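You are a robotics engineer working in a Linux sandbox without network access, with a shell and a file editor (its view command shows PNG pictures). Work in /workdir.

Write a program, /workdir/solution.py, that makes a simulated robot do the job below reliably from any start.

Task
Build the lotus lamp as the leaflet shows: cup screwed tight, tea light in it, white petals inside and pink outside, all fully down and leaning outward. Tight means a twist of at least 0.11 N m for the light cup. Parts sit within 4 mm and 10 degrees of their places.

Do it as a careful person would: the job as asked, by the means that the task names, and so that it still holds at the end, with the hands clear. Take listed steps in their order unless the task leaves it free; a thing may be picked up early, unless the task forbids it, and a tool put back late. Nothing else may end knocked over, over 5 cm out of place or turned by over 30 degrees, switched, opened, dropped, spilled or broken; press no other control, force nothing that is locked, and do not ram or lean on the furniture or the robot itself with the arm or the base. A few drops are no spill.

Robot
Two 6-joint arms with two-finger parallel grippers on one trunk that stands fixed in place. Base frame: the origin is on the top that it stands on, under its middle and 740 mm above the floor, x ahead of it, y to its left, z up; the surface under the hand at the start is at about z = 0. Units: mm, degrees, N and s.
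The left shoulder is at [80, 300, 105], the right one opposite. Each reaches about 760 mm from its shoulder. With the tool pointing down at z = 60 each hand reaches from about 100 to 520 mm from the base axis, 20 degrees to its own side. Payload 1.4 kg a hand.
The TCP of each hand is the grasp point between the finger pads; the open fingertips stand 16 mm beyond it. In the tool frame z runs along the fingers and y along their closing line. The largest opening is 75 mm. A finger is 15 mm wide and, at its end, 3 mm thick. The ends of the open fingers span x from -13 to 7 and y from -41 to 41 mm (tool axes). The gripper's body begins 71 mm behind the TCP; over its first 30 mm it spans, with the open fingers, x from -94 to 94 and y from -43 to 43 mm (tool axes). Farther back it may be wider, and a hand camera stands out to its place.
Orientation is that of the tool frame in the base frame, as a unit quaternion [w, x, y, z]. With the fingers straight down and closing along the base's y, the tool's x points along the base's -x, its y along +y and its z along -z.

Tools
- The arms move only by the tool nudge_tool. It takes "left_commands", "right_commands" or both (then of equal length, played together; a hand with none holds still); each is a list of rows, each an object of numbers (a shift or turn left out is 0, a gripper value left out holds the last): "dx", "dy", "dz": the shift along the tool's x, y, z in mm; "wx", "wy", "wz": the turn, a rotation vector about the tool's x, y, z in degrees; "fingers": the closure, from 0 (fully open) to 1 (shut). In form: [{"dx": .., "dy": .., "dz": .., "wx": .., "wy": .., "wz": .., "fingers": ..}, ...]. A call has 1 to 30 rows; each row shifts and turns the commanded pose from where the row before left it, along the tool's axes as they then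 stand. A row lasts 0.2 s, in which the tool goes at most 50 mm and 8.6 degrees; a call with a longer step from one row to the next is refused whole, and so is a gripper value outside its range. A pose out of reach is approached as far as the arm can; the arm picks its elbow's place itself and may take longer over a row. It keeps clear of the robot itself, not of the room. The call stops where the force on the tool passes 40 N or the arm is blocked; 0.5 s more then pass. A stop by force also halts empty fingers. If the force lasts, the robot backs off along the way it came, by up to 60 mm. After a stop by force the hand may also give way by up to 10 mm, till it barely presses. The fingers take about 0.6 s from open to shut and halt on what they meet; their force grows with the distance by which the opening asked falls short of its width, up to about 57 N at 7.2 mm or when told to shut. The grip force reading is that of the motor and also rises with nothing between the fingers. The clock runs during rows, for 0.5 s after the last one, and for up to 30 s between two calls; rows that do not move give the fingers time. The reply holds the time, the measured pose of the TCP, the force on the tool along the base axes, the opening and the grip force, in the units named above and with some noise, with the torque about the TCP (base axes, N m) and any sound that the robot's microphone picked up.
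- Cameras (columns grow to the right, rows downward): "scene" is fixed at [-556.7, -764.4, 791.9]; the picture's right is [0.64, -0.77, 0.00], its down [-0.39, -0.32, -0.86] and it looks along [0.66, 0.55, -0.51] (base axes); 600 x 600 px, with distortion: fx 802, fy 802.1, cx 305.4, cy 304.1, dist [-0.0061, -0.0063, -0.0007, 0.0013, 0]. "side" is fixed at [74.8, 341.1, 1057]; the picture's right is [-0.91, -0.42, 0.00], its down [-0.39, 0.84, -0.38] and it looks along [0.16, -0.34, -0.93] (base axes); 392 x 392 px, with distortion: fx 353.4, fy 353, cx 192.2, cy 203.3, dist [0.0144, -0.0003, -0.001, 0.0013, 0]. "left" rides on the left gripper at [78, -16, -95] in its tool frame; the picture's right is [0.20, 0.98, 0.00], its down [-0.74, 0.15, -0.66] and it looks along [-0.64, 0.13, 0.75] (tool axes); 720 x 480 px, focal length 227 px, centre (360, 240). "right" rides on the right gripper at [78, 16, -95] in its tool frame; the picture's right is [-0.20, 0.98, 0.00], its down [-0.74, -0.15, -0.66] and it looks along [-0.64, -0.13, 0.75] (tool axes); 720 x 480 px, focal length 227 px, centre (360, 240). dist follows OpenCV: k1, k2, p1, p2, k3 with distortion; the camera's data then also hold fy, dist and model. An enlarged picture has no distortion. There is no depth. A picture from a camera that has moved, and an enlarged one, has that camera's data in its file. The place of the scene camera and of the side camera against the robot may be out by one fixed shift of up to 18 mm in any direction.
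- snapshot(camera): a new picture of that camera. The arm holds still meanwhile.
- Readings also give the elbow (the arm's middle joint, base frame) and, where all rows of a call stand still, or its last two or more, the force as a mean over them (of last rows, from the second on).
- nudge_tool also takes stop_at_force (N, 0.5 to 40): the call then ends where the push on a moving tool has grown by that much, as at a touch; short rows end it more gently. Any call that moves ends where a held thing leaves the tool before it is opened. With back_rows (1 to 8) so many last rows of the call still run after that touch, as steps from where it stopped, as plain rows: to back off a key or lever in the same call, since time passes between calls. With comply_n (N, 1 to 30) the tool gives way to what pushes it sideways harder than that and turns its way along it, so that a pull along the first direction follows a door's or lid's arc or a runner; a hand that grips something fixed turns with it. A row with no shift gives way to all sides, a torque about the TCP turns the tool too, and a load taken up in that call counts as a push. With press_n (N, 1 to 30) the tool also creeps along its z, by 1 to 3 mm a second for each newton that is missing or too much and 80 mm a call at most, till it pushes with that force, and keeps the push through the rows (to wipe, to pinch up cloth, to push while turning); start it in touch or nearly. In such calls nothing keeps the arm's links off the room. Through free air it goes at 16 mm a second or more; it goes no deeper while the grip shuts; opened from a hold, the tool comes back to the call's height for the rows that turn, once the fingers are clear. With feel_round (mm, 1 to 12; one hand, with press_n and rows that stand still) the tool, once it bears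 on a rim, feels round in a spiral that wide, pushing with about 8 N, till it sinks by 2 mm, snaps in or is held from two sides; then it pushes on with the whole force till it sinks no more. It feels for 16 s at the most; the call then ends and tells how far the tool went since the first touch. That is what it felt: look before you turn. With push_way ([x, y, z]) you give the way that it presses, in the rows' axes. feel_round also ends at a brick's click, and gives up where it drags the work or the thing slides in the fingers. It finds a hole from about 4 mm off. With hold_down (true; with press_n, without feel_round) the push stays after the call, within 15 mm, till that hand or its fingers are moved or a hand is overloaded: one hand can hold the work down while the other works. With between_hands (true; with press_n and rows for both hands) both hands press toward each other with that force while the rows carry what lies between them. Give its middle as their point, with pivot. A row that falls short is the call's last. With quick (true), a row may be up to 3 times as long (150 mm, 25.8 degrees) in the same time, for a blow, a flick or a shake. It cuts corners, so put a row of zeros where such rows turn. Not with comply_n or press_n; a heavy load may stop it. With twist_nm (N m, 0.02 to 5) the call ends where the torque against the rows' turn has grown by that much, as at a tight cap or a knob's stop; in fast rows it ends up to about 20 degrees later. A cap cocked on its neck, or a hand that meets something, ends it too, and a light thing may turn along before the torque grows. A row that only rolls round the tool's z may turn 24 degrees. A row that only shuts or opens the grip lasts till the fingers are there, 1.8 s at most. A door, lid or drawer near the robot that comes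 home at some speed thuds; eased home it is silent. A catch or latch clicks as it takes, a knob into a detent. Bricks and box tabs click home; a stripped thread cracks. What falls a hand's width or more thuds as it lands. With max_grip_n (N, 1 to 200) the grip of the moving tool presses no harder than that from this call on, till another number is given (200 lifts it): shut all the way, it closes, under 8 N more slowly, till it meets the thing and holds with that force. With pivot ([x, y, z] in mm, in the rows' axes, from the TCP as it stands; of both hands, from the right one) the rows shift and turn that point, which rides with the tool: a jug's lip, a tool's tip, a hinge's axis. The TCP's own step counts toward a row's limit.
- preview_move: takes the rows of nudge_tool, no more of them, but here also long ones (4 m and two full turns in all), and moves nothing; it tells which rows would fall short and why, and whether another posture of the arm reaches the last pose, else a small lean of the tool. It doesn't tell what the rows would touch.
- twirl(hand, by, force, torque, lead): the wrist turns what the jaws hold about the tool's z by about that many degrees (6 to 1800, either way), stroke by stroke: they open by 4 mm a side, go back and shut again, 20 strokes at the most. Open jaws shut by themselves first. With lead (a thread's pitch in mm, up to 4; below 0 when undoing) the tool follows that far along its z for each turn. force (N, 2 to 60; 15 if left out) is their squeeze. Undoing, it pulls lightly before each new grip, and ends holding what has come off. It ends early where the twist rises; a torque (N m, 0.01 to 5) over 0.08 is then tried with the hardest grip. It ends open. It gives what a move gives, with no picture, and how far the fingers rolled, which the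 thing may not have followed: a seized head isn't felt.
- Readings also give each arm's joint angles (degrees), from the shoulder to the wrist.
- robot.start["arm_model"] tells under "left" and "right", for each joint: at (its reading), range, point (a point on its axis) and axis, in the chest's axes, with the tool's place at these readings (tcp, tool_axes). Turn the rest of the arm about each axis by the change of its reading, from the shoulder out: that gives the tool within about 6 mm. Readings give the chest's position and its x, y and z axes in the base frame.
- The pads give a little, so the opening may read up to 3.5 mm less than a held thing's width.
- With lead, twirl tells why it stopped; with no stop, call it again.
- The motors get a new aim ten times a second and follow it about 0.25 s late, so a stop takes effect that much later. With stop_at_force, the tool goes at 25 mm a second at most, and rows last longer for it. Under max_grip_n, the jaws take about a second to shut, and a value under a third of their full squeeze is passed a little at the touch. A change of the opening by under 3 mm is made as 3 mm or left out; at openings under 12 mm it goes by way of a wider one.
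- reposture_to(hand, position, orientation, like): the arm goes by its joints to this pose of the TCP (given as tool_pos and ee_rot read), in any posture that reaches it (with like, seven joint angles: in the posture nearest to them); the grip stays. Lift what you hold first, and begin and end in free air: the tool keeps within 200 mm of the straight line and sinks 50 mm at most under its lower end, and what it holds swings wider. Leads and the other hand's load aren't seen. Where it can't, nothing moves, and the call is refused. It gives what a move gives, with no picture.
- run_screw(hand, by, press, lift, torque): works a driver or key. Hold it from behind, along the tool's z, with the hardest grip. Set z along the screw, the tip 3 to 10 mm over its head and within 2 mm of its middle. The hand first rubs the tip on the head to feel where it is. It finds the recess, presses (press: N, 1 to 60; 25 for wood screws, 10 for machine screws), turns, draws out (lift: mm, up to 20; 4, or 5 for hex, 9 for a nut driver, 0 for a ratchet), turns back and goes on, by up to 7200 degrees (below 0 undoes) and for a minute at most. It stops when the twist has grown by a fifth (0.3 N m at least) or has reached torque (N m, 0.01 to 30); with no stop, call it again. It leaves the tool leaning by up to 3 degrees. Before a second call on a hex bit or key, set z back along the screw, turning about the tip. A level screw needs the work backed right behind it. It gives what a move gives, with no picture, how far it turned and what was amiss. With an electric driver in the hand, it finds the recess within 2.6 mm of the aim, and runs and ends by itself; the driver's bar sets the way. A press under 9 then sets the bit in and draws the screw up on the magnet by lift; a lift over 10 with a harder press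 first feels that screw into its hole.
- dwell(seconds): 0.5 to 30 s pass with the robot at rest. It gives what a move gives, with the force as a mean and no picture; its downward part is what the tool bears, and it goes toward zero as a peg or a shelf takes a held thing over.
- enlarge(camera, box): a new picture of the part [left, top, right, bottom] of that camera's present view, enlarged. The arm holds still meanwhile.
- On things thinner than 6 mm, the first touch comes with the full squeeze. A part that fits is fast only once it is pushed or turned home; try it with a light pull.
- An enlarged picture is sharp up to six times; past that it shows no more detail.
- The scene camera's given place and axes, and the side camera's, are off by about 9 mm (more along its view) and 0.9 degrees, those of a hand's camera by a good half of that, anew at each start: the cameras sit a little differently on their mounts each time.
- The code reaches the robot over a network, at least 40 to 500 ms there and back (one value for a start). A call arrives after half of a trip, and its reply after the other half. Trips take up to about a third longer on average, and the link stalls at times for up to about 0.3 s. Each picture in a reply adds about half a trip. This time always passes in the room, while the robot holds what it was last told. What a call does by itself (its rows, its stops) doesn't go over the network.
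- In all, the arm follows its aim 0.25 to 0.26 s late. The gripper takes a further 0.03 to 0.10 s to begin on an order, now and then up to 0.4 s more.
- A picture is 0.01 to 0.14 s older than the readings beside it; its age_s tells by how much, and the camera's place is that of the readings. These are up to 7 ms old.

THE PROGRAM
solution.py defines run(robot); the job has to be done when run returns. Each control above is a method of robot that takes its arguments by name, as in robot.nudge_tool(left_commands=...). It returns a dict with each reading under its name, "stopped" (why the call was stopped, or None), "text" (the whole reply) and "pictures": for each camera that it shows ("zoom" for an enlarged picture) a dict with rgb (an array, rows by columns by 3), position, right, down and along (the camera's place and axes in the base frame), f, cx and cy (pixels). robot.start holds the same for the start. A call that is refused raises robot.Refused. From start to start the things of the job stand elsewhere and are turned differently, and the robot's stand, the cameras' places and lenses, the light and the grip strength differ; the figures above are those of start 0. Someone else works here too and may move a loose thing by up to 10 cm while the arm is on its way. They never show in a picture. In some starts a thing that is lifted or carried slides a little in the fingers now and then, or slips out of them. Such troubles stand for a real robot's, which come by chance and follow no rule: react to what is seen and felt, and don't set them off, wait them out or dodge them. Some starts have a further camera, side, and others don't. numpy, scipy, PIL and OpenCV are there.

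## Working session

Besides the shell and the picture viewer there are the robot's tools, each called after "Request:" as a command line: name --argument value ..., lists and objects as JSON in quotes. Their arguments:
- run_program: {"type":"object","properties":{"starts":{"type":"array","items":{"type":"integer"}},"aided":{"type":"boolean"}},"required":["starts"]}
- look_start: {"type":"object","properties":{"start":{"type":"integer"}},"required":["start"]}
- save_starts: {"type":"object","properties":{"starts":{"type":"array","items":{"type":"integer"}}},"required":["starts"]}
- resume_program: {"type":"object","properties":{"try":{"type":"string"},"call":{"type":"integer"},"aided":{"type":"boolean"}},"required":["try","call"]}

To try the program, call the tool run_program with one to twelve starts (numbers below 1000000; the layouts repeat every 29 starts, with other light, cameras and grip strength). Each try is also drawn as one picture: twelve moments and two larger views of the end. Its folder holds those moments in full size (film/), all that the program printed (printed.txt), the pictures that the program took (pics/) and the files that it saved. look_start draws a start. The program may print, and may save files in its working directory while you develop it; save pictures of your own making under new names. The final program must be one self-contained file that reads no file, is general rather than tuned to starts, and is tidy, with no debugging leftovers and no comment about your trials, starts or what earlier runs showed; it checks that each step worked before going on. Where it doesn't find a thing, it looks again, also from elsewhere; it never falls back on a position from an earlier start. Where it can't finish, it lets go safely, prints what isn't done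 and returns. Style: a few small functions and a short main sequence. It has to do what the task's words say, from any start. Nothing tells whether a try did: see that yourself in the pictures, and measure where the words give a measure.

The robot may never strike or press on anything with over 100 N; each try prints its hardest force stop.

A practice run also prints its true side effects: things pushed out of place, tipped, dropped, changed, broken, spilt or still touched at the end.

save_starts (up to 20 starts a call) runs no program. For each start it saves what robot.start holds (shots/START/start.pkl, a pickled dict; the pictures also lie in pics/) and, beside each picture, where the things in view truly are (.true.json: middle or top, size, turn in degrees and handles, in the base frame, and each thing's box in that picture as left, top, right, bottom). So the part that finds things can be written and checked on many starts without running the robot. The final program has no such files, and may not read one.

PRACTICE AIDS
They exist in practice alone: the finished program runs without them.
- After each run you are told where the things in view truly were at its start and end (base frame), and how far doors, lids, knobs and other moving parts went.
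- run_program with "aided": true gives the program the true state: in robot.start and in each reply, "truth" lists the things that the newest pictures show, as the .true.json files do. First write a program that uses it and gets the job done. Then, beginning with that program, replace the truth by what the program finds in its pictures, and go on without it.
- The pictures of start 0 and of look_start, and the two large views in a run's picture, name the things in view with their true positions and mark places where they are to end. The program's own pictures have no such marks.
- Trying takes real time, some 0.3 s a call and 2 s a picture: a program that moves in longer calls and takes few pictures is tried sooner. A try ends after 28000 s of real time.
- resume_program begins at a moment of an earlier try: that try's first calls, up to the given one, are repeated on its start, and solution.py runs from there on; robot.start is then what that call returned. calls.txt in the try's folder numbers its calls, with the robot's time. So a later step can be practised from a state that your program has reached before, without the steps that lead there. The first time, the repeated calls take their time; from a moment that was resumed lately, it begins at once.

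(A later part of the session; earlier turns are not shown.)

```bash
cd /workdir; cat src/c_arm.py src/d_view.py
```

```text
# ---------------------------------------------------------------- the arms

UPPER, FORE, CRANK, WRIST, HAND, OFFSET = 264., 245., 60., 73.9, 166.4, 43.7
LOW = np.array([-148, -88, 2, -88, -88, -118.])
HIGH = np.array([148, 118, 175, 88, 88, 118.])
LEVERS = np.radians([400, 450, 350, 220, 200, 110])
LINKS = (('z', (0, 0, 0)), ('y', (20, 0, 0)), ('y', (0, 0, UPPER)), ('y', (-CRANK, 0, FORE)),
         ('x', (0, 0, WRIST)), ('z', (0, 0, 0)))
FINGER_ROWS = ((13.5, -2, 4.5, 2.3, 3), (7, -8, 4, 2.8, 4), (0, -14, 4, 3.5, 4), (-8, -20, 3, 4.5, 4),
               (-18, -27, 2, 6.5, 4), (-30, -34, 0, 9, 4), (-44, -48, -4, 13, 4))
LINK_BALLS = {3: [(0, 0, 0, 44), (0, 0, 40, 36), (-66, 0, 74, 42)],
              2: [(-55, 0, z, 40) for z in (20, 70, 120, 170, 210)],
              1: [(0, 0, 264, 55)] + [(0, 0, z, 42) for z in (180, 120, 60)],
              0: [(0, 0, -60, 50), (15, 0, 0, 55)]}
LUMPS = {'finger': slice(0, 64, 2), 'thumb': slice(1, 64, 2), 'palm': slice(64, 84), 'camera': slice(84, 90),
         'wrist': slice(90, 93), 'forearm': slice(93, 98), 'upper arm': slice(98, 102), 'shoulder': slice(102, 104)}


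def chain(q):
    """The six link frames and the tool frame, from the shoulder's frame."""
    frames, T = [], np.eye(4)
    for k, (axis, offset) in enumerate(LINKS):
        T = T @ shift(*offset) @ turn(axis, q[..., k])
        frames.append(T)
    return frames + [T @ shift(OFFSET, 0, HAND)]


def unchain(T):
    """Joint angles for tool pose(s), and by how much they are within reach."""
    x, z = T[..., :3, 0], T[..., :3, 2]
    w = T[..., :3, 3] - HAND * z - OFFSET * x
    swing = np.arctan2(w[..., 1], w[..., 0])
    c, s = np.cos(swing), np.sin(swing)
    (x_out, x_left), (z_out, z_left) = [(c * v[..., 0] + s * v[..., 1], c * v[..., 1] - s * v[..., 0]) for v in (x, z)]
    yaw = np.arcsin(np.clip(-z_left, -1, 1))
    pitch = np.arctan2(z_out, z[..., 2]) % (2 * np.pi)
    out, up = norm(w[..., :2]) - 20 - WRIST * np.sin(pitch), w[..., 2] - WRIST * np.cos(pitch)
    fore, span = np.hypot(FORE, CRANK), np.hypot(out, up)
    bend = np.arccos(np.clip((span ** 2 - UPPER ** 2 - fore ** 2) / (2 * UPPER * fore), -1, 1))
    lift = np.arctan2(out, up) - np.arctan2(fore * np.sin(bend), UPPER + fore * np.cos(bend))
    elbow = bend + np.arctan2(CRANK, FORE)
    roll = np.arctan2(x_left * np.cos(yaw) + (x_out * np.sin(pitch) + x[..., 2] * np.cos(pitch)) * np.sin(yaw),
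                      x_out * np.cos(pitch) - x[..., 2] * np.sin(pitch))
    q = np.degrees(np.stack([swing, lift, elbow, pitch - lift - elbow, yaw, roll], -1))
    return q, np.minimum(UPPER + fore - span, norm(w[..., :2]) - 50) / 2


def sag(q):
    """How far each joint gives way under the arm's weight, by its softness and its play."""
    lift, fore, pitch = np.moveaxis(np.radians(np.cumsum(q[..., 1:4], -1)), -1, 0)
    yaw = np.radians(q[..., 4])
    wrist = (1.2 + .67 * np.cos(yaw)) * np.sin(pitch) - .09 * np.cos(pitch)
    elbow = wrist + 5.13 * np.sin(fore) - 1.44 * np.cos(fore)
    torques = np.stack([0 * yaw, elbow + 7.97 * np.sin(lift), elbow, wrist, .67 * np.cos(pitch) * np.sin(yaw), 0 * yaw], -1)
    return torques * [0, .045, .07, .22, .3, 0] + np.tanh(torques / .1) * [0, .15, 0, .13, .15, 0]


@functools.cache
def shut_gripper(side):
    balls = [(x, s * r, z, r) for z, x0, x1, r, n in FINGER_ROWS for x in np.linspace(x0, x1, n) for s in (-1, 1)]
    balls += [(x, s * 19, -62, 14) for x in np.linspace(-84, -4, 5) for s in (-1, 1)]
    balls += [(x, y, -75, 14) for x in (-80, -56, -32, -8) for y in (-33, -11, 11, 33)]
    balls += [(-44, 0, z, 32) for z in (-105, -135, -165)] + [(-76, 0, -98, 20), (85, -17 * side, -104, 22)]
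    balls += [(x, -side * (x + 20) / 6, -115, 8) for x in (-5, 10, 25, 40, 55)]
    return np.array(balls, float)


def gripper_balls(side, width):
    """Centres (in the tool frame) and radii of balls that fill the gripper at these opening(s)."""
    balls = shut_gripper(side)
    jaws = np.sign(balls[:, :3]) * [0, .5, 0] * (np.arange(len(balls)) < 64)[:, None]
    return balls[:, :3] + np.multiply.outer(width, jaws), balls[:, 3]


class Arm:
    """An arm with its camera. Joint angles q are as read; `errors` tells how the real arm differs:
    six joint offsets, the camera's place on the hand, and the shoulder's place on the table."""
    DOUBT = np.array([.5, .5, .6, 3, 2, 2.5, 3, 3, 8, .3, .3, .3, 12, 6, 3, .5, .5, .1])

    def __init__(self, name, start):
        self.name, self.side = name, 1 if name == 'left' else -1
        self.shoulder = shift(60, 300 * self.side, 105)
        self.lens = (shift(78, -16.2 * self.side, -95) @ turn('z', -90 - 11.7 * self.side)
                     @ turn('x', 41.05) @ turn('z', 180))
        self.rest = np.array([45. * self.side, -25, 105, 60, 0, 0])
        self.errors = np.zeros(len(self.DOUBT))
        self.table_tone = table_tone(start['pictures'][name]['rgb'])
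        self.load = self.hold = None    # the part in the hand, and its pose in the tool frame
        self.read(start)
        self.aim, self.trim = self.reading, np.zeros(6)
        self.padding = np.minimum(.03 * norm(self.balls(self.rest, 0)[0] - self.tool(self.rest)[:3, 3]), 8)

    def read(self, reply):
        self.reading = shift(*reply[self.name + '_tool_pos'])
        self.reading[:3, :3] = Rotation.from_quat(np.roll(reply[self.name + '_ee_rot'], -1)).as_matrix()
        self.q = unchain(inv(self.shoulder) @ self.reading)[0]
        self.width, self.force = reply[self.name + '_width'], np.array(reply[self.name + '_contact_force'])

    def goal(self):
        """The joint angles that the arm was last sent to."""
        return unchain(inv(self.shoulder) @ self.aim)[0] - self.trim

    def frames(self, q, errors=None):
        errors = self.errors if errors is None else errors
        mount = self.shoulder @ motion(errors[12:])
        return [mount @ frame for frame in chain(q + errors[:6] + sag(q + errors[:6]))]

    def tool(self, q=None):
        return self.frames(self.q if q is None else q)[-1]

    def eye(self, errors=None):
        """The camera's pose in the tool frame."""
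        return self.lens @ motion((self.errors if errors is None else errors)[6:12])

    def camera(self, q, errors=None):
        return self.frames(q, errors)[-1] @ self.eye(errors)

    def solve(self, T):
        """Joint angles for true tool pose(s), and their distance from the arm's limits."""
        q, spare = unchain(inv(self.shoulder @ motion(self.errors[12:])) @ T)
        q = q - sag(q - sag(q)) - self.errors[:6]
        return q, np.minimum(spare, np.minimum(q - LOW, HIGH - q).min(-1))

    def balls(self, q, width=None):
        """Centres and radii of balls that fill the arm, in the order of LUMPS."""
        frames = self.frames(q)
        centres, radii = gripper_balls(self.side, self.width if width is None else width)
        links = [(frames[link], np.array(balls, float)) for link, balls in LINK_BALLS.items()]
        return (np.concatenate([apply(frames[-1], centres)] + [apply(T, balls[:, :3]) for T, balls in links], -2),
                np.concatenate([radii] + [balls[:, 3] for _, balls in links]))

    def body(self):
        """Balls that fill the arm as it stands, with its load."""
        centres, radii = self.balls(self.q)
        if not self.load:
            return centres, radii
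        load = apply(self.tool() @ self.hold, self.load.balls)
        return np.vstack([centres, load]), np.r_[radii, np.full(len(load), 2.)]


# ---------------------------------------------------------------- pictures

OTHER, TABLE, ROSE, PALE, GREY, YELLOW, GREEN, WOOD, HIDDEN = range(9)
LOOKS = {'white': {PALE: 1, GREY: .7}, 'pink': {ROSE: 1}, 'yellow': {YELLOW: 1, WOOD: .7},
         'gold': {YELLOW: 1, WOOD: 1, PALE: .7, OTHER: .5}}


def tones(rgb):
    """Redness, blueness and lightness of each pixel."""
    r, g, b = cv2.split(np.log(cv2.GaussianBlur(rgb.astype(np.float32), (0, 0), .9) + 4))
    return np.dstack([r - g, b - g, g])


def table_tone(rgb):
    """The tone of the table, the bluest large surface; all colours are judged against it."""
    pixels = tones(rgb)[::4, ::4].reshape(-1, 3)
    pixels = pixels[pixels[:, 2] > 3.7]
    blue = pixels[:, 1] - pixels[:, 0]
    tone = np.median(pixels[(blue > np.percentile(blue, 82)) & (blue < np.percentile(blue, 92))], 0)
    for _ in range(4):
        tone = np.median(pixels[norm(pixels[:, :2] - tone[:2]) < .1], 0)
    return tone


def label(red, blue, light):
    plain = (abs(red - .22) < .15) & (abs(blue + .2) < .17)
    table = (abs(red) < .16) & (abs(blue) < .13) & (blue - red > -.13) | (abs(red + .15) < .15) & (abs(blue - .12) < .12)
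    rules = {TABLE: table, ROSE: (red > .42) & (blue > -.2) & (blue < .35 * red), PALE: plain & (light > .1),
             GREY: plain, YELLOW: (blue < -.95) & (red > .2), GREEN: (red < -.05) & (blue < -.3),
             WOOD: (blue < -.37) & (red > .1)}
    return np.select(list(rules.values()), list(rules), OTHER).astype(np.uint8)


class View:
    """A hand camera's picture, with each pixel labelled by its colour."""

    def __init__(self, arm, picture):
        self.arm, self.focal = arm, picture['f']
        self.centre = np.array([picture['cx'], picture['cy']]) - .5
        reading = arm.reading.copy()
        axes = np.array([picture[axis] for axis in ('right', 'down', 'along')]).T
        reading[:3, :3] = Rotation.from_matrix(axes @ arm.lens[:3, :3].T).as_matrix()
        self.q = unchain(inv(arm.shoulder) @ reading)[0]
        self.place(arm.camera(self.q))
        red, blue, light = cv2.split(tones(picture['rgb']) - arm.table_tone)
        self.labels, self.light = label(red, blue, light), np.exp(light / 2).astype(np.float16)

    def place(self, pose):
        self.pose, self.inverse = pose, inv(pose)

    def project(self, points):
        seen = apply(self.inverse, points)
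        return self.focal * seen[..., :2] / np.maximum(seen[..., 2:], 1) + self.centre

    def scale(self, points):
        """Pixels to the millimetre at these points."""
        return self.focal / np.maximum(apply(self.inverse, points)[..., 2], 1)

    def pick(self, image, pixels, outside):
        x, y = np.moveaxis(np.rint(np.clip(pixels, -1, 1e4)).astype(np.int32), -1, 0)
        height, width = image.shape
        inside = (x >= 0) & (y >= 0) & (x < width) & (y < height)
        return np.where(inside, image[np.clip(y, 0, height - 1), np.clip(x, 0, width - 1)], outside)

    def colours(self, points):
        return self.pick(self.labels, self.project(points), HIDDEN)

    def hide(self, centres, radii):
        """Marks the convex hull of these balls as hidden."""
        front = apply(self.inverse, centres)[:, 2] > radii + 5
        rings = facing(centres[front] - self.pose[:3, 3])[:, None] @ np.c_[circle(1, count=10), np.zeros(10)][..., None]
        points = centres[front, None] + rings[..., :3, 0] * radii[front, None, None]
        if len(points):
            pixels = np.clip(self.project(points.reshape(-1, 3)), -8000, 8000).astype(np.int32)
            cv2.fillConvexPoly(self.labels, cv2.convexHull(pixels), HIDDEN)

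    def field(self, colour, pixels):
        """How much these pixels look like the inside of a solid of that colour; nan where it can't be told."""
        labels = self.pick(self.labels, pixels, HIDDEN)
        if colour == 'light':
            covered = np.isin(labels, (HIDDEN, ROSE, PALE, GREY, TABLE))
            return np.where(covered, np.nan, 2 * self.pick(self.light, pixels, 0).astype(float))
        return likeness(colour)[labels]

    def match(self, colour, points, normals, reach):
        """How far along their normals (mm) these edge points lie from the edges seen, and how clear these are."""
        scale = self.scale(points)
        spacing = np.maximum(reach * scale / 10, .5)
        offsets = spacing[:, None] * np.arange(-13, 14)
        beside = normals[:, None, ::-1] * [1, -1] * np.array([-1, 0, 1])[:, None, None, None]
        values = self.field(colour, self.project(points)[:, None] + offsets[..., None] * normals[:, None] + beside).mean(0)
        drop = sum(w * (values[:, 3 - k:24 - k] - values[:, 3 + k:24 + k]) for k, w in ((1, .5), (2, .3), (3, .2)))
        visible = np.isfinite(drop[:, 10])
        drop, offsets = np.nan_to_num(drop), offsets[:, 3:24]
        best = (drop * (1 - .004 * np.arange(-10, 11) ** 2)).argmax(1)[:, None]
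        weights = np.maximum(drop, 0) ** 2 * (abs(np.arange(21) - best) <= 3) + 1e-9
        clear = np.take_along_axis(drop, best, 1)[:, 0] > (.12 if colour == 'light' else .35)
        return (weights * offsets).sum(1) / weights.sum(1) / scale, clear & visible, visible


def likeness(colour):
    return np.array([LOOKS[colour].get(kind, 0) for kind in range(HIDDEN)] + [np.nan])


@dataclass
class Fit:
    pose: np.ndarray
    share: float    # of the visible outline that lies on edges in the pictures
    count: int      # of the edge points that do
    spread: np.ndarray  # covariance of a shift and a turn about the shape's centre


def edge_equations(shape, pose, view, reach):
    """For each edge found: how a small motion of the shape moves it, how far it is off, and its noise."""
    equations, visible = [], 0
    for colour, points, normals in shape.edges(view, pose):
        miss, found, seen = view.match(colour, points, normals, reach)
        rays = apply(view.inverse, points)
        push = np.c_[normals, -(normals * rays[:, :2]).sum(1) / rays[:, 2]] @ view.pose[:3, :3].T
        lever = np.radians(np.cross(points - apply(pose, shape.centre), push))
        equations.append(np.c_[push, lever, miss, np.hypot(.2, .5 / view.scale(points))][found])
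        visible += seen.sum()
    return np.vstack(equations), visible


def fit(shape, pose, views, doubt=(6, 6, 6, 8, 8, 8), reaches=(6, 4, 3, 2, 1.2, 1), slack=.5):
    """The pose near `pose` that lays the shape's edges on the pictures. Each camera may be out by `slack`."""
    prior = 1 / np.r_[doubt, np.full(3 * len(views), slack)] ** 2
    total = np.zeros(len(prior))
    for reach in reaches:
        blocks, visible = [], 0
        for k, view in enumerate(views):
            rows, seen = edge_equations(shape, shift(*total[6 + 3 * k:9 + 3 * k]) @ pose, view, reach)
            blocks.append(np.c_[rows[:, :6], np.kron(np.eye(len(views))[k], rows[:, :3]), rows[:, 6:]])
            visible += seen
        rows = np.vstack(blocks)
        slopes, miss, noise = rows[:, :-2], rows[:, -2], np.maximum(rows[:, -1], (reach - 1) / 4)
        step = np.zeros(len(prior))
        for tolerance in (4, 2, 1.5, 1.5):
            weights = 1 / (noise ** 2 + ((miss - slopes @ step) / tolerance) ** 2)
            normal = (slopes.T * weights) @ slopes + np.diag(prior)
            step = np.linalg.solve(normal, (slopes.T * weights) @ miss - prior * total)
        total += step
        pivot = shift(*apply(pose, shape.centre))
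        pose = pivot @ motion(step[:6]) @ inv(pivot) @ pose
    count = int((abs(miss - slopes @ step) < 2 * noise).sum())
    return Fit(pose, count / max(visible, 1), count, inv(normal)[:6, :6])
```

```bash
cd /workdir; cat src/e_calibrate.py src/f_cell.py
```

```text
# ---------------------------------------------------------------- finding the base, calibrating the arms

def base_place(view, near, within):
    """Where a picture shows a yellow disc in a green ring, within that distance of `near`."""
    steps = np.arange(-within - 76, within + 77, 3.)
    radius = np.hypot(*np.meshgrid(*[np.arange(-75, 76, 3.)] * 2))
    disc, ring = [(zone / zone.sum()).astype(np.float32) for zone in ((radius > 26) & (radius < 47), (radius > 52) & (radius < 72))]
    top, tier = [view.colours(grid(near[0] + steps, near[1] + steps, [z])).reshape(len(steps), -1) for z in (YELLOW_TOP, GREEN_TOP)]
    score = sum(cv2.matchTemplate(image.astype(np.float32), kernel, cv2.TM_CCORR) for image, kernel in (
        (1. * (top == YELLOW) - (top == GREEN) - np.isin(top, (TABLE, WOOD)), disc),
        (1. * (tier == GREEN) - .5 * (tier == YELLOW) - np.isin(tier, (TABLE, WOOD)), ring)))
    i, j = np.unravel_index(score.argmax(), score.shape)
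    return shift(near[0] + steps[i + 25], near[1] + steps[j + 25]) if score.max() > .35 else None


def base_turn(view, pose):
    """The pose turned, by 36 degrees at most, so that its slots lie on the dark places."""
    poses = pose @ turn('z', np.arange(-36, 36.))
    inside, beside = [view.field('light', view.project(apply(poses, apply(BASE.slots, spots).reshape(-1, 3))))
                      for spots in (grid((-6, 6), (-1.5, 1.5), [0]), grid((-14, 14), (-1.5, 1.5), [0]))]
    return poses[np.nansum(beside - inside, 1).argmax()]


def sight_base(view, guess, within):
    """The base's pose in one picture, or None. It is sought within that distance of the guess."""
    def sure(found):
        return found.share > .72 and found.count > 70

    found = fit(BASE, guess, [view], (3, 3, 3, 1, 1, 2), (3, 2, 1.2, 1, 1), .01)
    place = None if sure(found) and within < 20 else base_place(view, guess[:2, 3], within)
    if place is not None:
        pose = fit(DRUM, place @ turn('z', twist(guess)[5]), [view], (15, 15, 15, 3, 3, 1), (10, 7, 4, 2), .01).pose
        for reaches in ((4, 3), (4, 3, 2, 1.2, 1, 1)):
            found = fit(BASE, base_turn(view, pose), [view], (15, 15, 15, 5, 5, 15), reaches, .01)
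            pose = found.pose
    return found if sure(found) else None


@dataclass
class Sighting:
    """The base as one arm's camera saw it."""
    arm: Arm
    q: np.ndarray
    seen: np.ndarray
    weight: np.ndarray

    @classmethod
    def of(cls, view, found):
        spread = 4 * found.spread + np.diag([.3, .3, .3, .08, .08, .08]) ** 2
        return cls(view.arm, view.q, view.inverse @ found.pose @ shift(*BASE.centre), inv(np.linalg.cholesky(spread)))


def adjust(arms, sightings, moved_at=None):
    """The arms' errors and the base's last pose that explain the sightings best, and the misfit of each.
    If `moved_at` is given, the base was moved just before that sighting."""
    count = len(Arm.DOUBT)
    q, seen, weights = [np.array([getattr(s, key) for s in sightings]) for key in ('q', 'seen', 'weight')]
    later = np.arange(len(sightings)) >= (moved_at or 0)

    def tops(x):
        poses = np.zeros((len(sightings), 4, 4))
        for arm, errors in zip(arms, x[:-6].reshape(2, count)):
            own = np.array([s.arm is arm for s in sightings])
            poses[own] = arm.camera(q[own], errors) @ seen[own]
        return poses

    def misfits(x):
        poses, (east, north, yaw) = tops(x), np.where(later[:, None], x[-3:], x[-6:-3]).T
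        turned = twist(poses @ turn('z', -yaw))
        turned[:, 5] = (turned[:, 5] + 36) % 72 - 36
        off = (weights @ (turned - np.c_[east, north, np.full(len(q), YELLOW_TOP), np.zeros((len(q), 3))])[..., None])[..., 0]
        return np.r_[off.ravel(), x[:-6] / np.tile(Arm.DOUBT, 2)]

    x = np.r_[arms[0].errors, arms[1].errors, np.zeros(6)]
    x[-6:] = twist(tops(x)[[0, -1]])[:, [0, 1, 5]].ravel()
    result = least_squares(misfits, x, x_scale='jac', ftol=1e-4)
    errors, (east, north, yaw) = result.x[:-6].reshape(2, count), result.x[-3:]
    return result.cost, errors, shift(east, north) @ turn('z', yaw), norm(result.fun[:6 * len(q)].reshape(-1, 6))


# ---------------------------------------------------------------- moving and looking

def joint_line(start, end, step):
    count = int(norm((end - start) * LEVERS) / step) + 1
    return np.linspace(start, end, count + 1)[1:]


def ball_gaps(centres, radii, others, other_radii):
    """For each ball, the gap to the nearest of the others."""
    gaps = np.full(centres.shape[:-1], 99.)
    reach = radii[:, None] + 30
    near = ((centres > (others - other_radii[:, None]).min(0) - reach)
            & (centres < (others + other_radii[:, None]).max(0) + reach)).all(-1)
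    gaps[near] = (cdist(centres[near], others) - other_radii).min(1)
    return np.where(near, gaps - radii, 99.)


class Cell:
    """The robot in its room. It moves the arms clear of all that is known to be there."""
    MAST = np.vstack([circle(45, 20), circle(45, 60), *[circle(30, z, 12) for z in range(80, 500, 20)]])
    ACROSS = np.arange(-900, 901, 10.)

    def __init__(self, robot):
        self.robot = robot
        self.arms = [Arm(name, robot.start) for name in ('left', 'right')]
        self.floor, self.wall = 100., np.full(len(self.ACROSS), 520.)
        self.obstacles = {}
        self.put('mast', self.MAST)

    def other(self, arm):
        return self.arms[arm is self.arms[0]]

    def put(self, key, points):
        """Enters an obstacle; with None, takes it out."""
        self.obstacles.pop(key, None)
        if points is not None:
            self.obstacles[key] = points
        self.tree = cKDTree(np.vstack(list(self.obstacles.values())))

    def room_gaps(self, points):
        """Distances from the table, the things on it and the leaflet that leans back behind them."""
        x, y, z = np.moveaxis(points, -1, 0)
        gaps = np.minimum(z - self.floor, .9 * (np.interp(y, self.ACROSS, self.wall) + .45 * z - x))
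        low = (z < 220) | (x < 120)
        gaps[low] = np.minimum(gaps[low], self.tree.query(points[low], distance_upper_bound=80)[0])
        return gaps

    def clearance(self, arm, q, width=None, laden=True, alone=False):
        """The least gap of the arm and its load at these joint angles; more room is left far from the fingertips."""
        centres, radii = arm.balls(q, width)
        radii = radii + arm.padding
        own = norm(centres[..., 64:90:2, None, :] - centres[..., None, 98:, :]) - radii[64:90:2, None] - radii[98:]
        centres, radii = centres[..., :101, :], radii[:101]
        if laden and arm.load:
            centres = np.concatenate([centres, apply(arm.tool(q) @ arm.hold, arm.load.balls)], -2)
            radii = np.r_[radii, np.full(len(arm.load.balls), 2.)]
        gaps = self.room_gaps(centres) - radii
        if not alone:
            gaps = np.minimum(gaps, ball_gaps(centres, radii, *self.other(arm).body()))
        wrist = apply(turn('z', -q[..., 0]) @ chain(q)[4], np.zeros(3))[..., 0]
        return np.minimum.reduce([gaps.min(-1), own.min((-1, -2)) + 10, wrist - 40])

    def command(self, mover, tool, **arguments):
        reply = getattr(self.robot, tool)(**arguments)
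        for arm in self.arms:
            arm.read(reply)
            if reply['stopped'] and arm is mover or max(apart(arm.aim, arm.reading) / np.array([20, 5])) > 1:
                arm.aim, arm.trim = arm.reading, np.zeros(6)
        return reply

    def follow(self, arm, path, **options):
        """Drives through these joint angles, a row each. Tells why it stopped, or None."""
        for poses in np.array_split(arm.shoulder @ chain(np.array(path) + arm.trim)[-1], (len(path) + 29) // 30):
            steps = twist(inv(np.concatenate([[arm.aim], poses[:-1]])) @ poses)
            arm.aim = poses[-1]
            stopped = self.rows(arm, [dict(zip(('dx', 'dy', 'dz', 'wx', 'wy', 'wz'), step)) for step in steps.tolist()], **options)
            if stopped:
                return stopped
        return None

    def rows(self, arm, rows, **options):
        return self.command(arm, 'nudge_tool', **{arm.name + '_commands': rows}, **options)['stopped']

    def open_to(self, arm, width):
        self.rows(arm, [{'fingers': float(np.clip(1 - width / 75, 0, 1))}])

    def shut(self, arm, force):
        self.rows(arm, [{'fingers': 1.}], max_grip_n=force)

    def slide(self, arm, pose, step=20., **options):
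        """Moves the tool straight to a true pose."""
        path, spare = arm.solve(between(arm.tool(arm.goal()), pose, step, min(step, 7)))
        if spare.min() < -2:
            raise Trouble('the straight way leaves the reach of the arm')
        return self.follow(arm, path, **options)

    def settle(self, arm, point, tolerance=.4):
        """Makes up for the joints' friction, till this point of the tool is where it was sent."""
        goal = arm.goal()
        for _ in range(4):
            if norm(apply(arm.tool(), point) - apply(arm.tool(goal), point)) < tolerance:
                break
            arm.trim = np.clip(arm.trim + goal - arm.q, -1.2, 1.2)
            self.follow(arm, [goal])

    def route(self, arm, goal):
        """Joint angles to pass on a free way to the goal."""
        ends = np.array([arm.q, goal])
        tight = np.minimum(self.clearance(arm, ends), 12) - 1.5

        def free(start, end):
            path = joint_line(start, end, 10)
            wanted = np.minimum((tight + .1 * norm((path[:, None] - ends) * LEVERS)).min(1), 12)
            return all((self.clearance(arm, path[i::4]) > wanted[i::4]).all() for i in range(min(4, len(path))))

        if free(*ends):
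            return [goal]
        trees = [[[end]] for end in ends]
        for attempt in range(500):
            spread = np.array([10, 12, 12, 15, 15, 20]) * (.5 + attempt / 50) ** .5
            share = RNG.choice([0, .5, 1])
            via = np.clip(ends[0] + share * (ends[1] - ends[0]) + [0, -12, 0, 0, 0, 0] + spread * RNG.normal(size=6), LOW + 3, HIGH - 3)
            if self.clearance(arm, via) < 12 or via[2] < 22 or not 10 < via[1:4].sum() < 270:
                continue
            ways = [next((way + [via] for way in [tree[0], *sorted(tree[1:], key=lambda w: norm((w[-1] - via) * LEVERS))[:2]]
                          if free(way[-1], via)), None) for tree in trees]
            if all(ways):
                return ways[0][1:] + ways[1][-2::-1]
            for tree, way in zip(trees, ways):
                tree += [way] if way else []
        raise Trouble('no free way for the %s arm' % arm.name)

    def travel(self, arm, goal):
        arm.trim = np.zeros(6)
        path, start = [], arm.goal()
        for end in self.route(arm, goal):
            shares = np.linspace(0, 1, 101)
            poses = chain(start + shares[:, None] * (end - start))[-1]
            distance, angle = apart(poses[:-1], poses[1:])
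            effort = np.r_[0, np.cumsum(np.maximum(distance / 45, angle / 8))]
            shares = np.interp(np.linspace(0, effort[-1], int(effort[-1]) + 2)[1:], effort, shares)
            path += [*(start + shares[:, None] * (end - start)), end]
            start = end
        stopped = self.follow(arm, path[:-1])
        if stopped or norm((arm.q - goal) * LEVERS) > 25:
            raise Trouble('the %s arm was held up: %s' % (arm.name, stopped))

    def park(self, arm):
        if abs(arm.q - arm.rest).max() > 3:
            self.travel(arm, arm.rest)

    def look(self, arm, target=None, radius=None):
        """A picture from the arm's camera, enlarged around the target if there is one."""
        if target is None:
            picture = self.robot.snapshot(camera=arm.name)['pictures'][arm.name]
        else:
            x, y, z = apply(inv(arm.camera(arm.q)), target)
            half = np.clip(227 * radius * norm([x, y, z]) / z ** 2, 40, 240) * np.array([1.5, 1])
            middle = np.clip(227 * np.array([x, y]) / z + (360, 240), half, (720, 480) - half)
            box = [int(edge) for edge in (*(middle - half), *(middle + half))]
            picture = self.robot.enlarge(camera=arm.name, box=box)['pictures']['zoom']
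        view = View(arm, picture)
        for body in self.arms:
            centres, radii = body.balls(body.q)
            for name, lump in LUMPS.items():
                if body is not arm or name != 'camera':
                    view.hide(centres[lump], radii[lump] * 1.15 + .7)
        return view

    def viewpoints(self, arm, target, near, far, elevation=30., count=4000):
        """Free joint angles from which the camera sees the target, and the directions it is seen from."""
        ways = unit(RNG.normal(size=(count, 3)) + [0, 0, .7])
        ways = ways[ways[:, 2] > np.sin(np.radians(elevation))]
        roll, down, aside, distance = RNG.uniform((0, -28, -27, near), (360, -14, 27, far), (len(ways), 4)).T
        cameras = shift(*(target + ways * distance[:, None]).T) @ facing(-ways) @ turn('z', roll) @ turn('y', aside) @ turn('x', down)
        q, spare = arm.solve(cameras @ inv(arm.eye()))
        q, ways, distance = [values[spare > 4][:300] for values in (q, ways, distance)]
        sight = target + ways[:, None] * (distance[:, None] * np.linspace(.25, 1, 10))[..., None]
        centres, radii = arm.balls(q)
        unblocked = (norm(sight[:, :, None] - centres[:, None, 93:]) - radii[93:]).min((1, 2)) > 25
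        unblocked &= ball_gaps(sight, np.zeros(10), *self.other(arm).balls(self.other(arm).q)).min(1) > 8
        good = unblocked & (self.clearance(arm, q) > 14)
        return q[good], ways[good]
```

```bash
cd /workdir; cat src/g_setup.py src/h_grips.py dev/load.py dev/hooks.py dev/fake.py solution.py
```

```text
def telling_views(cell, arm, target, count):
    """Viewpoints on the base that together tell most about the arm's errors, in a short order."""
    q, _ = cell.viewpoints(arm, target, 150, max(300, norm(target - arm.shoulder[:3, 3]) - 250), 38, 12000)
    if not len(q):
        raise Trouble('the %s arm cannot see the base' % arm.name)
    top = shift(*target)
    seen = inv(arm.camera(q)) @ top
    slopes = np.stack([twist(inv(top) @ arm.camera(q, arm.errors + change) @ seen) for change in np.diag(Arm.DOUBT)], -1)
    slopes /= np.array([.4, .4, .5, .2, .2, .15])[:, None] * np.maximum(norm(seen[:, :3, 3]) / 200, 1)[:, None, None]
    gains, known, chosen = slopes.transpose(0, 2, 1) @ slopes, np.eye(len(Arm.DOUBT)), []
    for _ in range(count):
        best = np.linalg.slogdet(known + gains)[1].argmax()
        known, chosen = known + gains[best], chosen + [q[best]]
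        gains[best] = 0
    return short_order(arm.q, chosen)


def short_order(start, stops):
    stops, ordered = list(stops), [start]
    while stops:
        ordered.append(stops.pop(np.argmin([abs(stop - ordered[-1]).max() for stop in stops])))
    return ordered[1:]


def search_base(cell, arm):
    """Looks over the table till the base is in view."""
    middle = np.array([400., 80, 50])
    for attempt in range(8):
        q, ways = cell.viewpoints(arm, middle + attempt * RNG.normal(0, 20, 3) * [1, 2, 0], 280, 420, 35)
        cell.travel(arm, q[(norm((q - arm.q) * LEVERS) - 500 * ways[:, 2]).argmin()])
        view = cell.look(arm)
        place = base_place(view, middle, 300)
        if place is not None and place[0, 3] < 560:
            return place
    raise Trouble('the base is not to be seen')


def calibrate(cell):
    """Learns both arms' errors from many looks at the base, and returns the base's pose."""
    sightings, base = [], None
    for arm, count in zip(cell.arms * 3, (2, 7, 6, 1, 3, 3)):
        cell.park(cell.other(arm))
        base = search_base(cell, arm) if base is None else base
        for q in telling_views(cell, arm, apply(base, BASE.centre), count):
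            cell.travel(arm, q)
            for radius, within in ((105, 45), (230, 140)):
                view = cell.look(arm, apply(base, BASE.centre), radius)
                found = sight_base(view, base, within)
                if found:
                    sightings.append(Sighting.of(view, found))
                    base = shift(*found.pose[:2, 3]) @ turn('z', twist(found.pose)[5])
                    break
        if min(sum(s.arm is arm for s in sightings) for arm in cell.arms) < 6 or count > 3:
            continue
        cost, errors, base, misfits = adjust(cell.arms, sightings)
        if misfits.max() > 8:
            cost, errors, base, misfits = min((adjust(cell.arms, sightings, k) for k in range(1, len(sightings))), key=lambda r: r[0])
        if misfits.max() <= 8:
            cell.arms[0].errors, cell.arms[1].errors = errors
            return base
        sightings.pop(misfits.argmax())
    raise Trouble('the arms could not be calibrated')


# ---------------------------------------------------------------- ways to hold a part

TIP = 16.


@dataclass(eq=False)
class Grip:
    name: str
    pose: np.ndarray    # of the tool in the part's frame
    width: float
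    opening: float      # to come and go with
    cost: float


def grips_at(name, frame, width, spare, depths, angles, cost=0.):
    """Grips that close along the frame's y, on its origin, from these directions and so deep."""
    return [Grip(name, frame @ turn('y', angle) @ turn('z', flip) @ shift(2 - depth / 3, 0, depth - TIP) @ shift(x=-1.5),
                 width, min(width + spare, 75), cost + 4 / depth)
            for angle in angles for flip in (0, 180) for depth in depths]


@functools.cache
def grips_of(part):
    if part is CUP or part is LIGHT:
        width, height = (45.6, 22.) if part is CUP else (38., 19.)
        return [grip for around in range(0, 180, 15) for lean in (0, -12, 12, -24, 24)
                for grip in grips_at('wall', turn('z', around) @ shift(z=height), width, 14, [6.], [180 + lean], abs(lean) / 6)]
    around, across = np.arange(0, 360, 10.), turn('z', 90)
    grips = grips_at('tab edges', shift(z=12) @ across, 18., 12, (2., 4., 7.), around)
    grips += grips_at('tab faces', shift(z=11), 6., 14, [7.], around)
    grips += grips_at('blade edges', shift(*part.waist) @ across, part.width, 12, (3.5, 9.), around, 1.5)
    for half in (-1, 1):
        face = part.knee @ turn('z', -half * part.FOLD) @ shift(half * .27 * part.width, 0, .56 * part.length)
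        grips += grips_at('blade faces', face, part.THICK, 14, [8.], around)
    skin = cKDTree(part.skin)

    def roomy(grip):
        centres, radii = gripper_balls(1, [grip.width + 1, grip.opening, grip.opening])
        return (skin.query(apply(grip.pose @ shift(z=[0, -10, -25]), centres))[0] - radii).min() > -.3

    return [grip for grip in grips if roomy(grip)]


def reach(cell, arm, grips, stations, enough=1.):
    """For each grip: the least clearance over stations of (part's pose, mm drawn back, opening beyond the
    grip's width or None for all it needs), and the least distance from the arm's limits."""
    poses, widths, openings = [np.array([getattr(grip, key) for grip in grips]) for key in ('pose', 'width', 'opening')]
    solved = [arm.solve(pose @ poses @ shift(z=-back)) for pose, back, _ in stations]
    spare = np.min([spare for _, spare in solved], 0)
    gaps = np.where(spare > 2.5, 99., -99.)
    for (q, _), (_, _, wider) in zip(solved, stations):
        left = gaps > enough
        if left.any():
            width = openings if wider is None else widths + wider
            gaps[left] = np.minimum(gaps[left], cell.clearance(arm, q[left], width[left], laden=False, alone=True))
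    return gaps, spare


def options(cell, arm, grips, stations, enough):
    """The grips that work at these stations, each with a cost."""
    gaps, spare = reach(cell, arm, grips, stations, enough)
    costs = np.exp(-np.minimum(gaps.clip(-3), 9) / 2) * 3 + 8 / spare.clip(1)
    return {grip: grip.cost + cost for grip, gap, cost in zip(grips, gaps, costs) if gap > enough}


def picks(cell, arm, part, pose, enough=.3):
    stations = [(pose, back, None) for back in (0, 15, 45)] + [(shift(z=up) @ pose, 0, 0) for up in (15, 35)]
    return options(cell, arm, grips_of(part), stations, enough)


def placings(cell, arm, part, pose, grips, above, enough=1.):
    stations = [(pose, back, 8) for back in (0, 12, 30)] + [(shift(z=up) @ pose, 0, 0) for up in (above / 2, above)]
    return options(cell, arm, grips, stations, enough)


@functools.cache
def room_between(side, giver, taker):
    """The gap between two grippers on one part, while one comes and the other goes."""
    (first, first_radii), (second, second_radii) = gripper_balls(side, giver.opening), gripper_balls(-side, taker.opening)
    return min((cdist(apply(giver.pose @ shift(z=-gone), first), apply(taker.pose @ shift(z=-coming), second))
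                - first_radii[:, None] - second_radii).min() for gone, coming in ((0, 0), (25, 0), (0, 25)))


MEETINGS = shift(*RNG.uniform((200, -110, 150), (400, 110, 330), (5000, 3)).T) @ motion(
    np.c_[np.zeros((5000, 3)), Rotation.random(5000, RNG).as_rotvec(degrees=True)])


def meeting(cell, giver, given, taker, taken):
    """A pose of the part in free air at which both arms can hold it, or None."""
    poses, spares = MEETINGS, np.full(len(MEETINGS), 30.)
    for arm, grip, back in ((giver, given, 0), (taker, taken, 0), (giver, given, 45), (taker, taken, 45)):
        spares = np.minimum(spares, arm.solve(poses @ grip.pose @ shift(z=-back))[1])
        poses, spares = poses[spares > 8], spares[spares > 8]
    for pose in poses[np.argsort(-spares)[:12]]:
        q = [arm.solve(pose @ grip.pose @ shift(z=[0, -45]))[0] for arm, grip in ((giver, given), (taker, taken))]
        (first, first_radii), (second, second_radii) = giver.balls(q[0][0], 40), taker.balls(q[1][0], 40)
        gaps = cdist(first, second) - first_radii[:, None] - second_radii
        if min(gaps[90:].min(), gaps[:, 90:].min()) > 25 and all(
                cell.clearance(arm, angles, 60, laden=False, alone=True).min() > 20 for arm, angles in zip((giver, taker), q)):
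            return pose
    return None
import glob as _g, os as _o
for _f in sorted(_g.glob('/workdir/src/*.py')): exec(compile(open(_f).read(),_f,'exec'))
np.set_printoptions(suppress=True,linewidth=200,precision=2)
import pickle,sys,time
PAL=np.array([(0,0,0),(160,80,30),(160,80,255),(255,255,255),(120,120,120),(0,255,255),(0,160,0),(40,90,140),(0,0,160)],np.uint8)
def overlay(view,rgb,items=(),labels=False):
    im=(PAL[view.labels] if labels else rgb[...,::-1]).copy()
    if not labels: im[view.labels==HIDDEN]=im[view.labels==HIDDEN]//2+np.array([0,0,50],np.uint8)
    for shape,pose in items:
        for c,P,n in shape.edges(view,pose):
            if not len(P): continue
            miss,ok,vis=view.match(c,P,n,1.)
            for p,m,o in zip(view.project(P),miss,ok):
                if abs(p).max()<3000: cv2.circle(im,tuple((p*16).astype(int)),20,(0,255,0) if o and abs(m)<.6 else (0,0,255),-1,cv2.LINE_AA,4)
    return im
def tile(ims,cols,w,out='/workdir/dev/v.png'):
    ims=[cv2.resize(i,(w,int(i.shape[0]*w/i.shape[1])),interpolation=cv2.INTER_AREA) for i in ims]
    h=max(i.shape[0] for i in ims); ims=[np.pad(i,((0,h-i.shape[0]),(0,0),(0,0))) for i in ims]
    while len(ims)%cols: ims.append(ims[0]*0)
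    cv2.imwrite(out,np.vstack([np.hstack(ims[i:i+cols]) for i in range(0,len(ims),cols)]))
def truepose(t):
    n=t['name']
    if n=='lotus base': return BASE,shift(*t['centre'][:2])@turn('z',t['yaw']-18)
    if n=='light cup': return CUP,shift(*t['centre'])@shift(z=-14)
    if n=='battery tea light': return LIGHT,shift(*t['centre'])@shift(z=-22.5)
    if n!='lotus petal': return None,None
    k=PINK if t['size'][0]>50 else WHITE; V=np.vstack([c for _,c in k.solids]); c=(V.max(0)+V.min(0))/2
    return k,shift(*t['centre'])@turn('z',t['yaw'])@turn('x',(1 if t['tilt']>85 else -1)*t['tilt'])@shift(*-c)
# development hooks: log of calls, overlays
import load
from load import *
class Log:
    def __init__(s,robot): s.r=robot; s.start=robot.start; s.Refused=robot.Refused; s.truth=robot.start.get('truth'); s.f=open('log.txt','w'); s.n=0; s.looks=0; s.rgb=None; s.known={}
    def say(s,*a): print(*a,file=s.f,flush=True)
    def __getattr__(s,k):
        def call(**a):
            r=getattr(s.r,k)(**a); s.n+=1; s.last=r
            if r.get('truth'): s.truth=r['truth']
            if k in('snapshot','enlarge'): s.pic=list(r['pictures'].values())[0]; s.rgb=s.pic['rgb']
            else:
                h='left' if 'left_commands' in a or a.get('hand')=='left' else 'right'
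                s.say(f"#{s.n} t={r['time']} {k} {h} n={len(a.get(h+'_commands',()))}",{x:y for x,y in a.items() if 'commands' not in x} or '',r[h+'_tool_pos'],'F',r[h+'_contact_force'],'M',r[h+'_moment'],'w',r[h+'_width'],r[h+'_finger_force'],'STOP '+str(r['stopped']) if r['stopped'] else '')
                extra=[l for l in r['text'].split('\n') if not l.startswith(('left','right','time','chest'))]
                if extra: s.say('    |',' | '.join(extra)[:600])
            return r
        return call
_look=Cell.look
def look(cell,arm,*a,**k):
    v=_look(cell,arm,*a,**k); v.rgb=cell.robot.rgb; v.n=cell.robot.n
    cell.robot.looks+=1
    with open('views.pkl','ab') as f: pickle.dump(dict(n=v.n,k=cell.robot.looks,arm=arm.name,pic={x:y for x,y in cell.robot.pic.items() if x!='rgb'},truth=cell.robot.truth,
        arms=[{x:getattr(b,x) for x in('reading','q','width','errors','table_tone','hold')} for b in cell.arms]),f)
    return v
Cell.look=look
_follow=Cell.follow
def follow(cell,arm,path,**k):
    r=_follow(cell,arm,path,**k); T=arm.shoulder@chain(np.array(path[-1]))[-1]
    cell.robot.say('    lag',arm.reading[:3,3]-T[:3,3],twist(arm.reading@inv(T))[3:],'q',arm.q.round(0)); return r
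Cell.follow=follow
def snap(view,items,name=''):
    cv2.imwrite(f'o{view.n:03d}{name}.jpg',overlay(view,view.rgb,items))

def replay(run,which=None):
    """yields views of a run"""
    import glob
    files=[f for f in sorted(glob.glob(run+'/pics/*.png'),key=lambda f:int(f.split('/')[-1].split('_')[0])) if '/000_' not in f]
    st=pickle.load(open('/workdir/shots/0/start.pkl','rb')); f=open(run+'/views.pkl','rb')
    while True:
        try: d=pickle.load(f)
        except EOFError: return
        if which is not None and d['n'] not in which: continue
        class R:
            start=st; n=d['n']
            def snapshot(s,camera): return dict(pictures={camera:s.pic})
        r=R(); r.pic=dict(d['pic'],rgb=cv2.imread(files[d['k']-1])[...,::-1].copy()); c=Cell(r)
        for a,x in zip(c.arms,d['arms']): a.__dict__.update(x)
        v=_look(c,c.arms[d['arm']=='right']); v.rgb=r.pic['rgb']; v.n=d['n']; v.truth=d['truth']; v.cell=c
        yield v
from load import *
class Fake:
    """kinematics only"""
    Refused=ValueError
    def __init__(s,n):
        s.start=pickle.load(open(f'/workdir/shots/{n}/start.pkl','rb')); s.T={}; s.w={}; s.t=0; s.n=0
        for h in('left','right'): s.T[h]=Arm(h,s.start).reading; s.w[h]=75.
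    def reply(s):
        r=dict(stopped=None,time=s.t,text='')
        for h,T in s.T.items():
            r[h+'_tool_pos']=T[:3,3].copy(); r[h+'_ee_rot']=np.roll(Rotation.from_matrix(T[:3,:3]).as_quat(),1); r[h+'_width']=s.w[h]; r[h+'_contact_force']=[0,0,0]
        return r
    def nudge_tool(s,**a):
        s.n+=1
        for h in s.T:
            rows=a.get(h+'_commands',()); assert len(rows)<=30
            for r in rows:
                x=np.array([r.get(k,0.) for k in('dx','dy','dz','wx','wy','wz')]); assert norm(x[:3])<=50 and norm(x[3:])<=8.6,x
                s.T[h]=s.T[h]@motion(x); s.t+=.2
                if 'fingers' in r: s.w[h]=75*(1-r['fingers'])
        s.t+=.5
        return s.reply()
import sys
sys.path.insert(0,'/workdir/dev')
from hooks import *
def run(robot):
    R=Log(robot); cell=Cell(R); t=time.time()
    base=calibrate(cell); out=[]
    for a in cell.arms:
        cell.park(cell.other(a))
        q,w=np.concatenate([np.hstack(cell.viewpoints(a,apply(base,BASE.centre),d,d+80,28,12000)) for d in (140,220,300,380)]),0
        q=q[:,:6]; sel=[q[0]]
        while len(sel)<24: sel.append(q[cdist(q*[1,1.5,1.5,1,1,.5],np.array(sel)*[1,1.5,1.5,1,1,.5]).min(1).argmax()])
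        for x in short_order(a.q,sel):
            q0=a.q; cell.travel(a,x); v=cell.look(a,apply(base,BASE.centre),90); f=sight_base(v,base,40)
            if f: s=Sighting.of(v,f); out.append(dict(arm=a.name,q=s.q,seen=s.seen,weight=s.weight,way=np.sign(x-q0),lag=a.q-x,truth=[t for t in R.truth if 'base' in t['name']]))
            else: print('miss',v.n)
    pickle.dump(out,open('sight.pkl','wb'))
```

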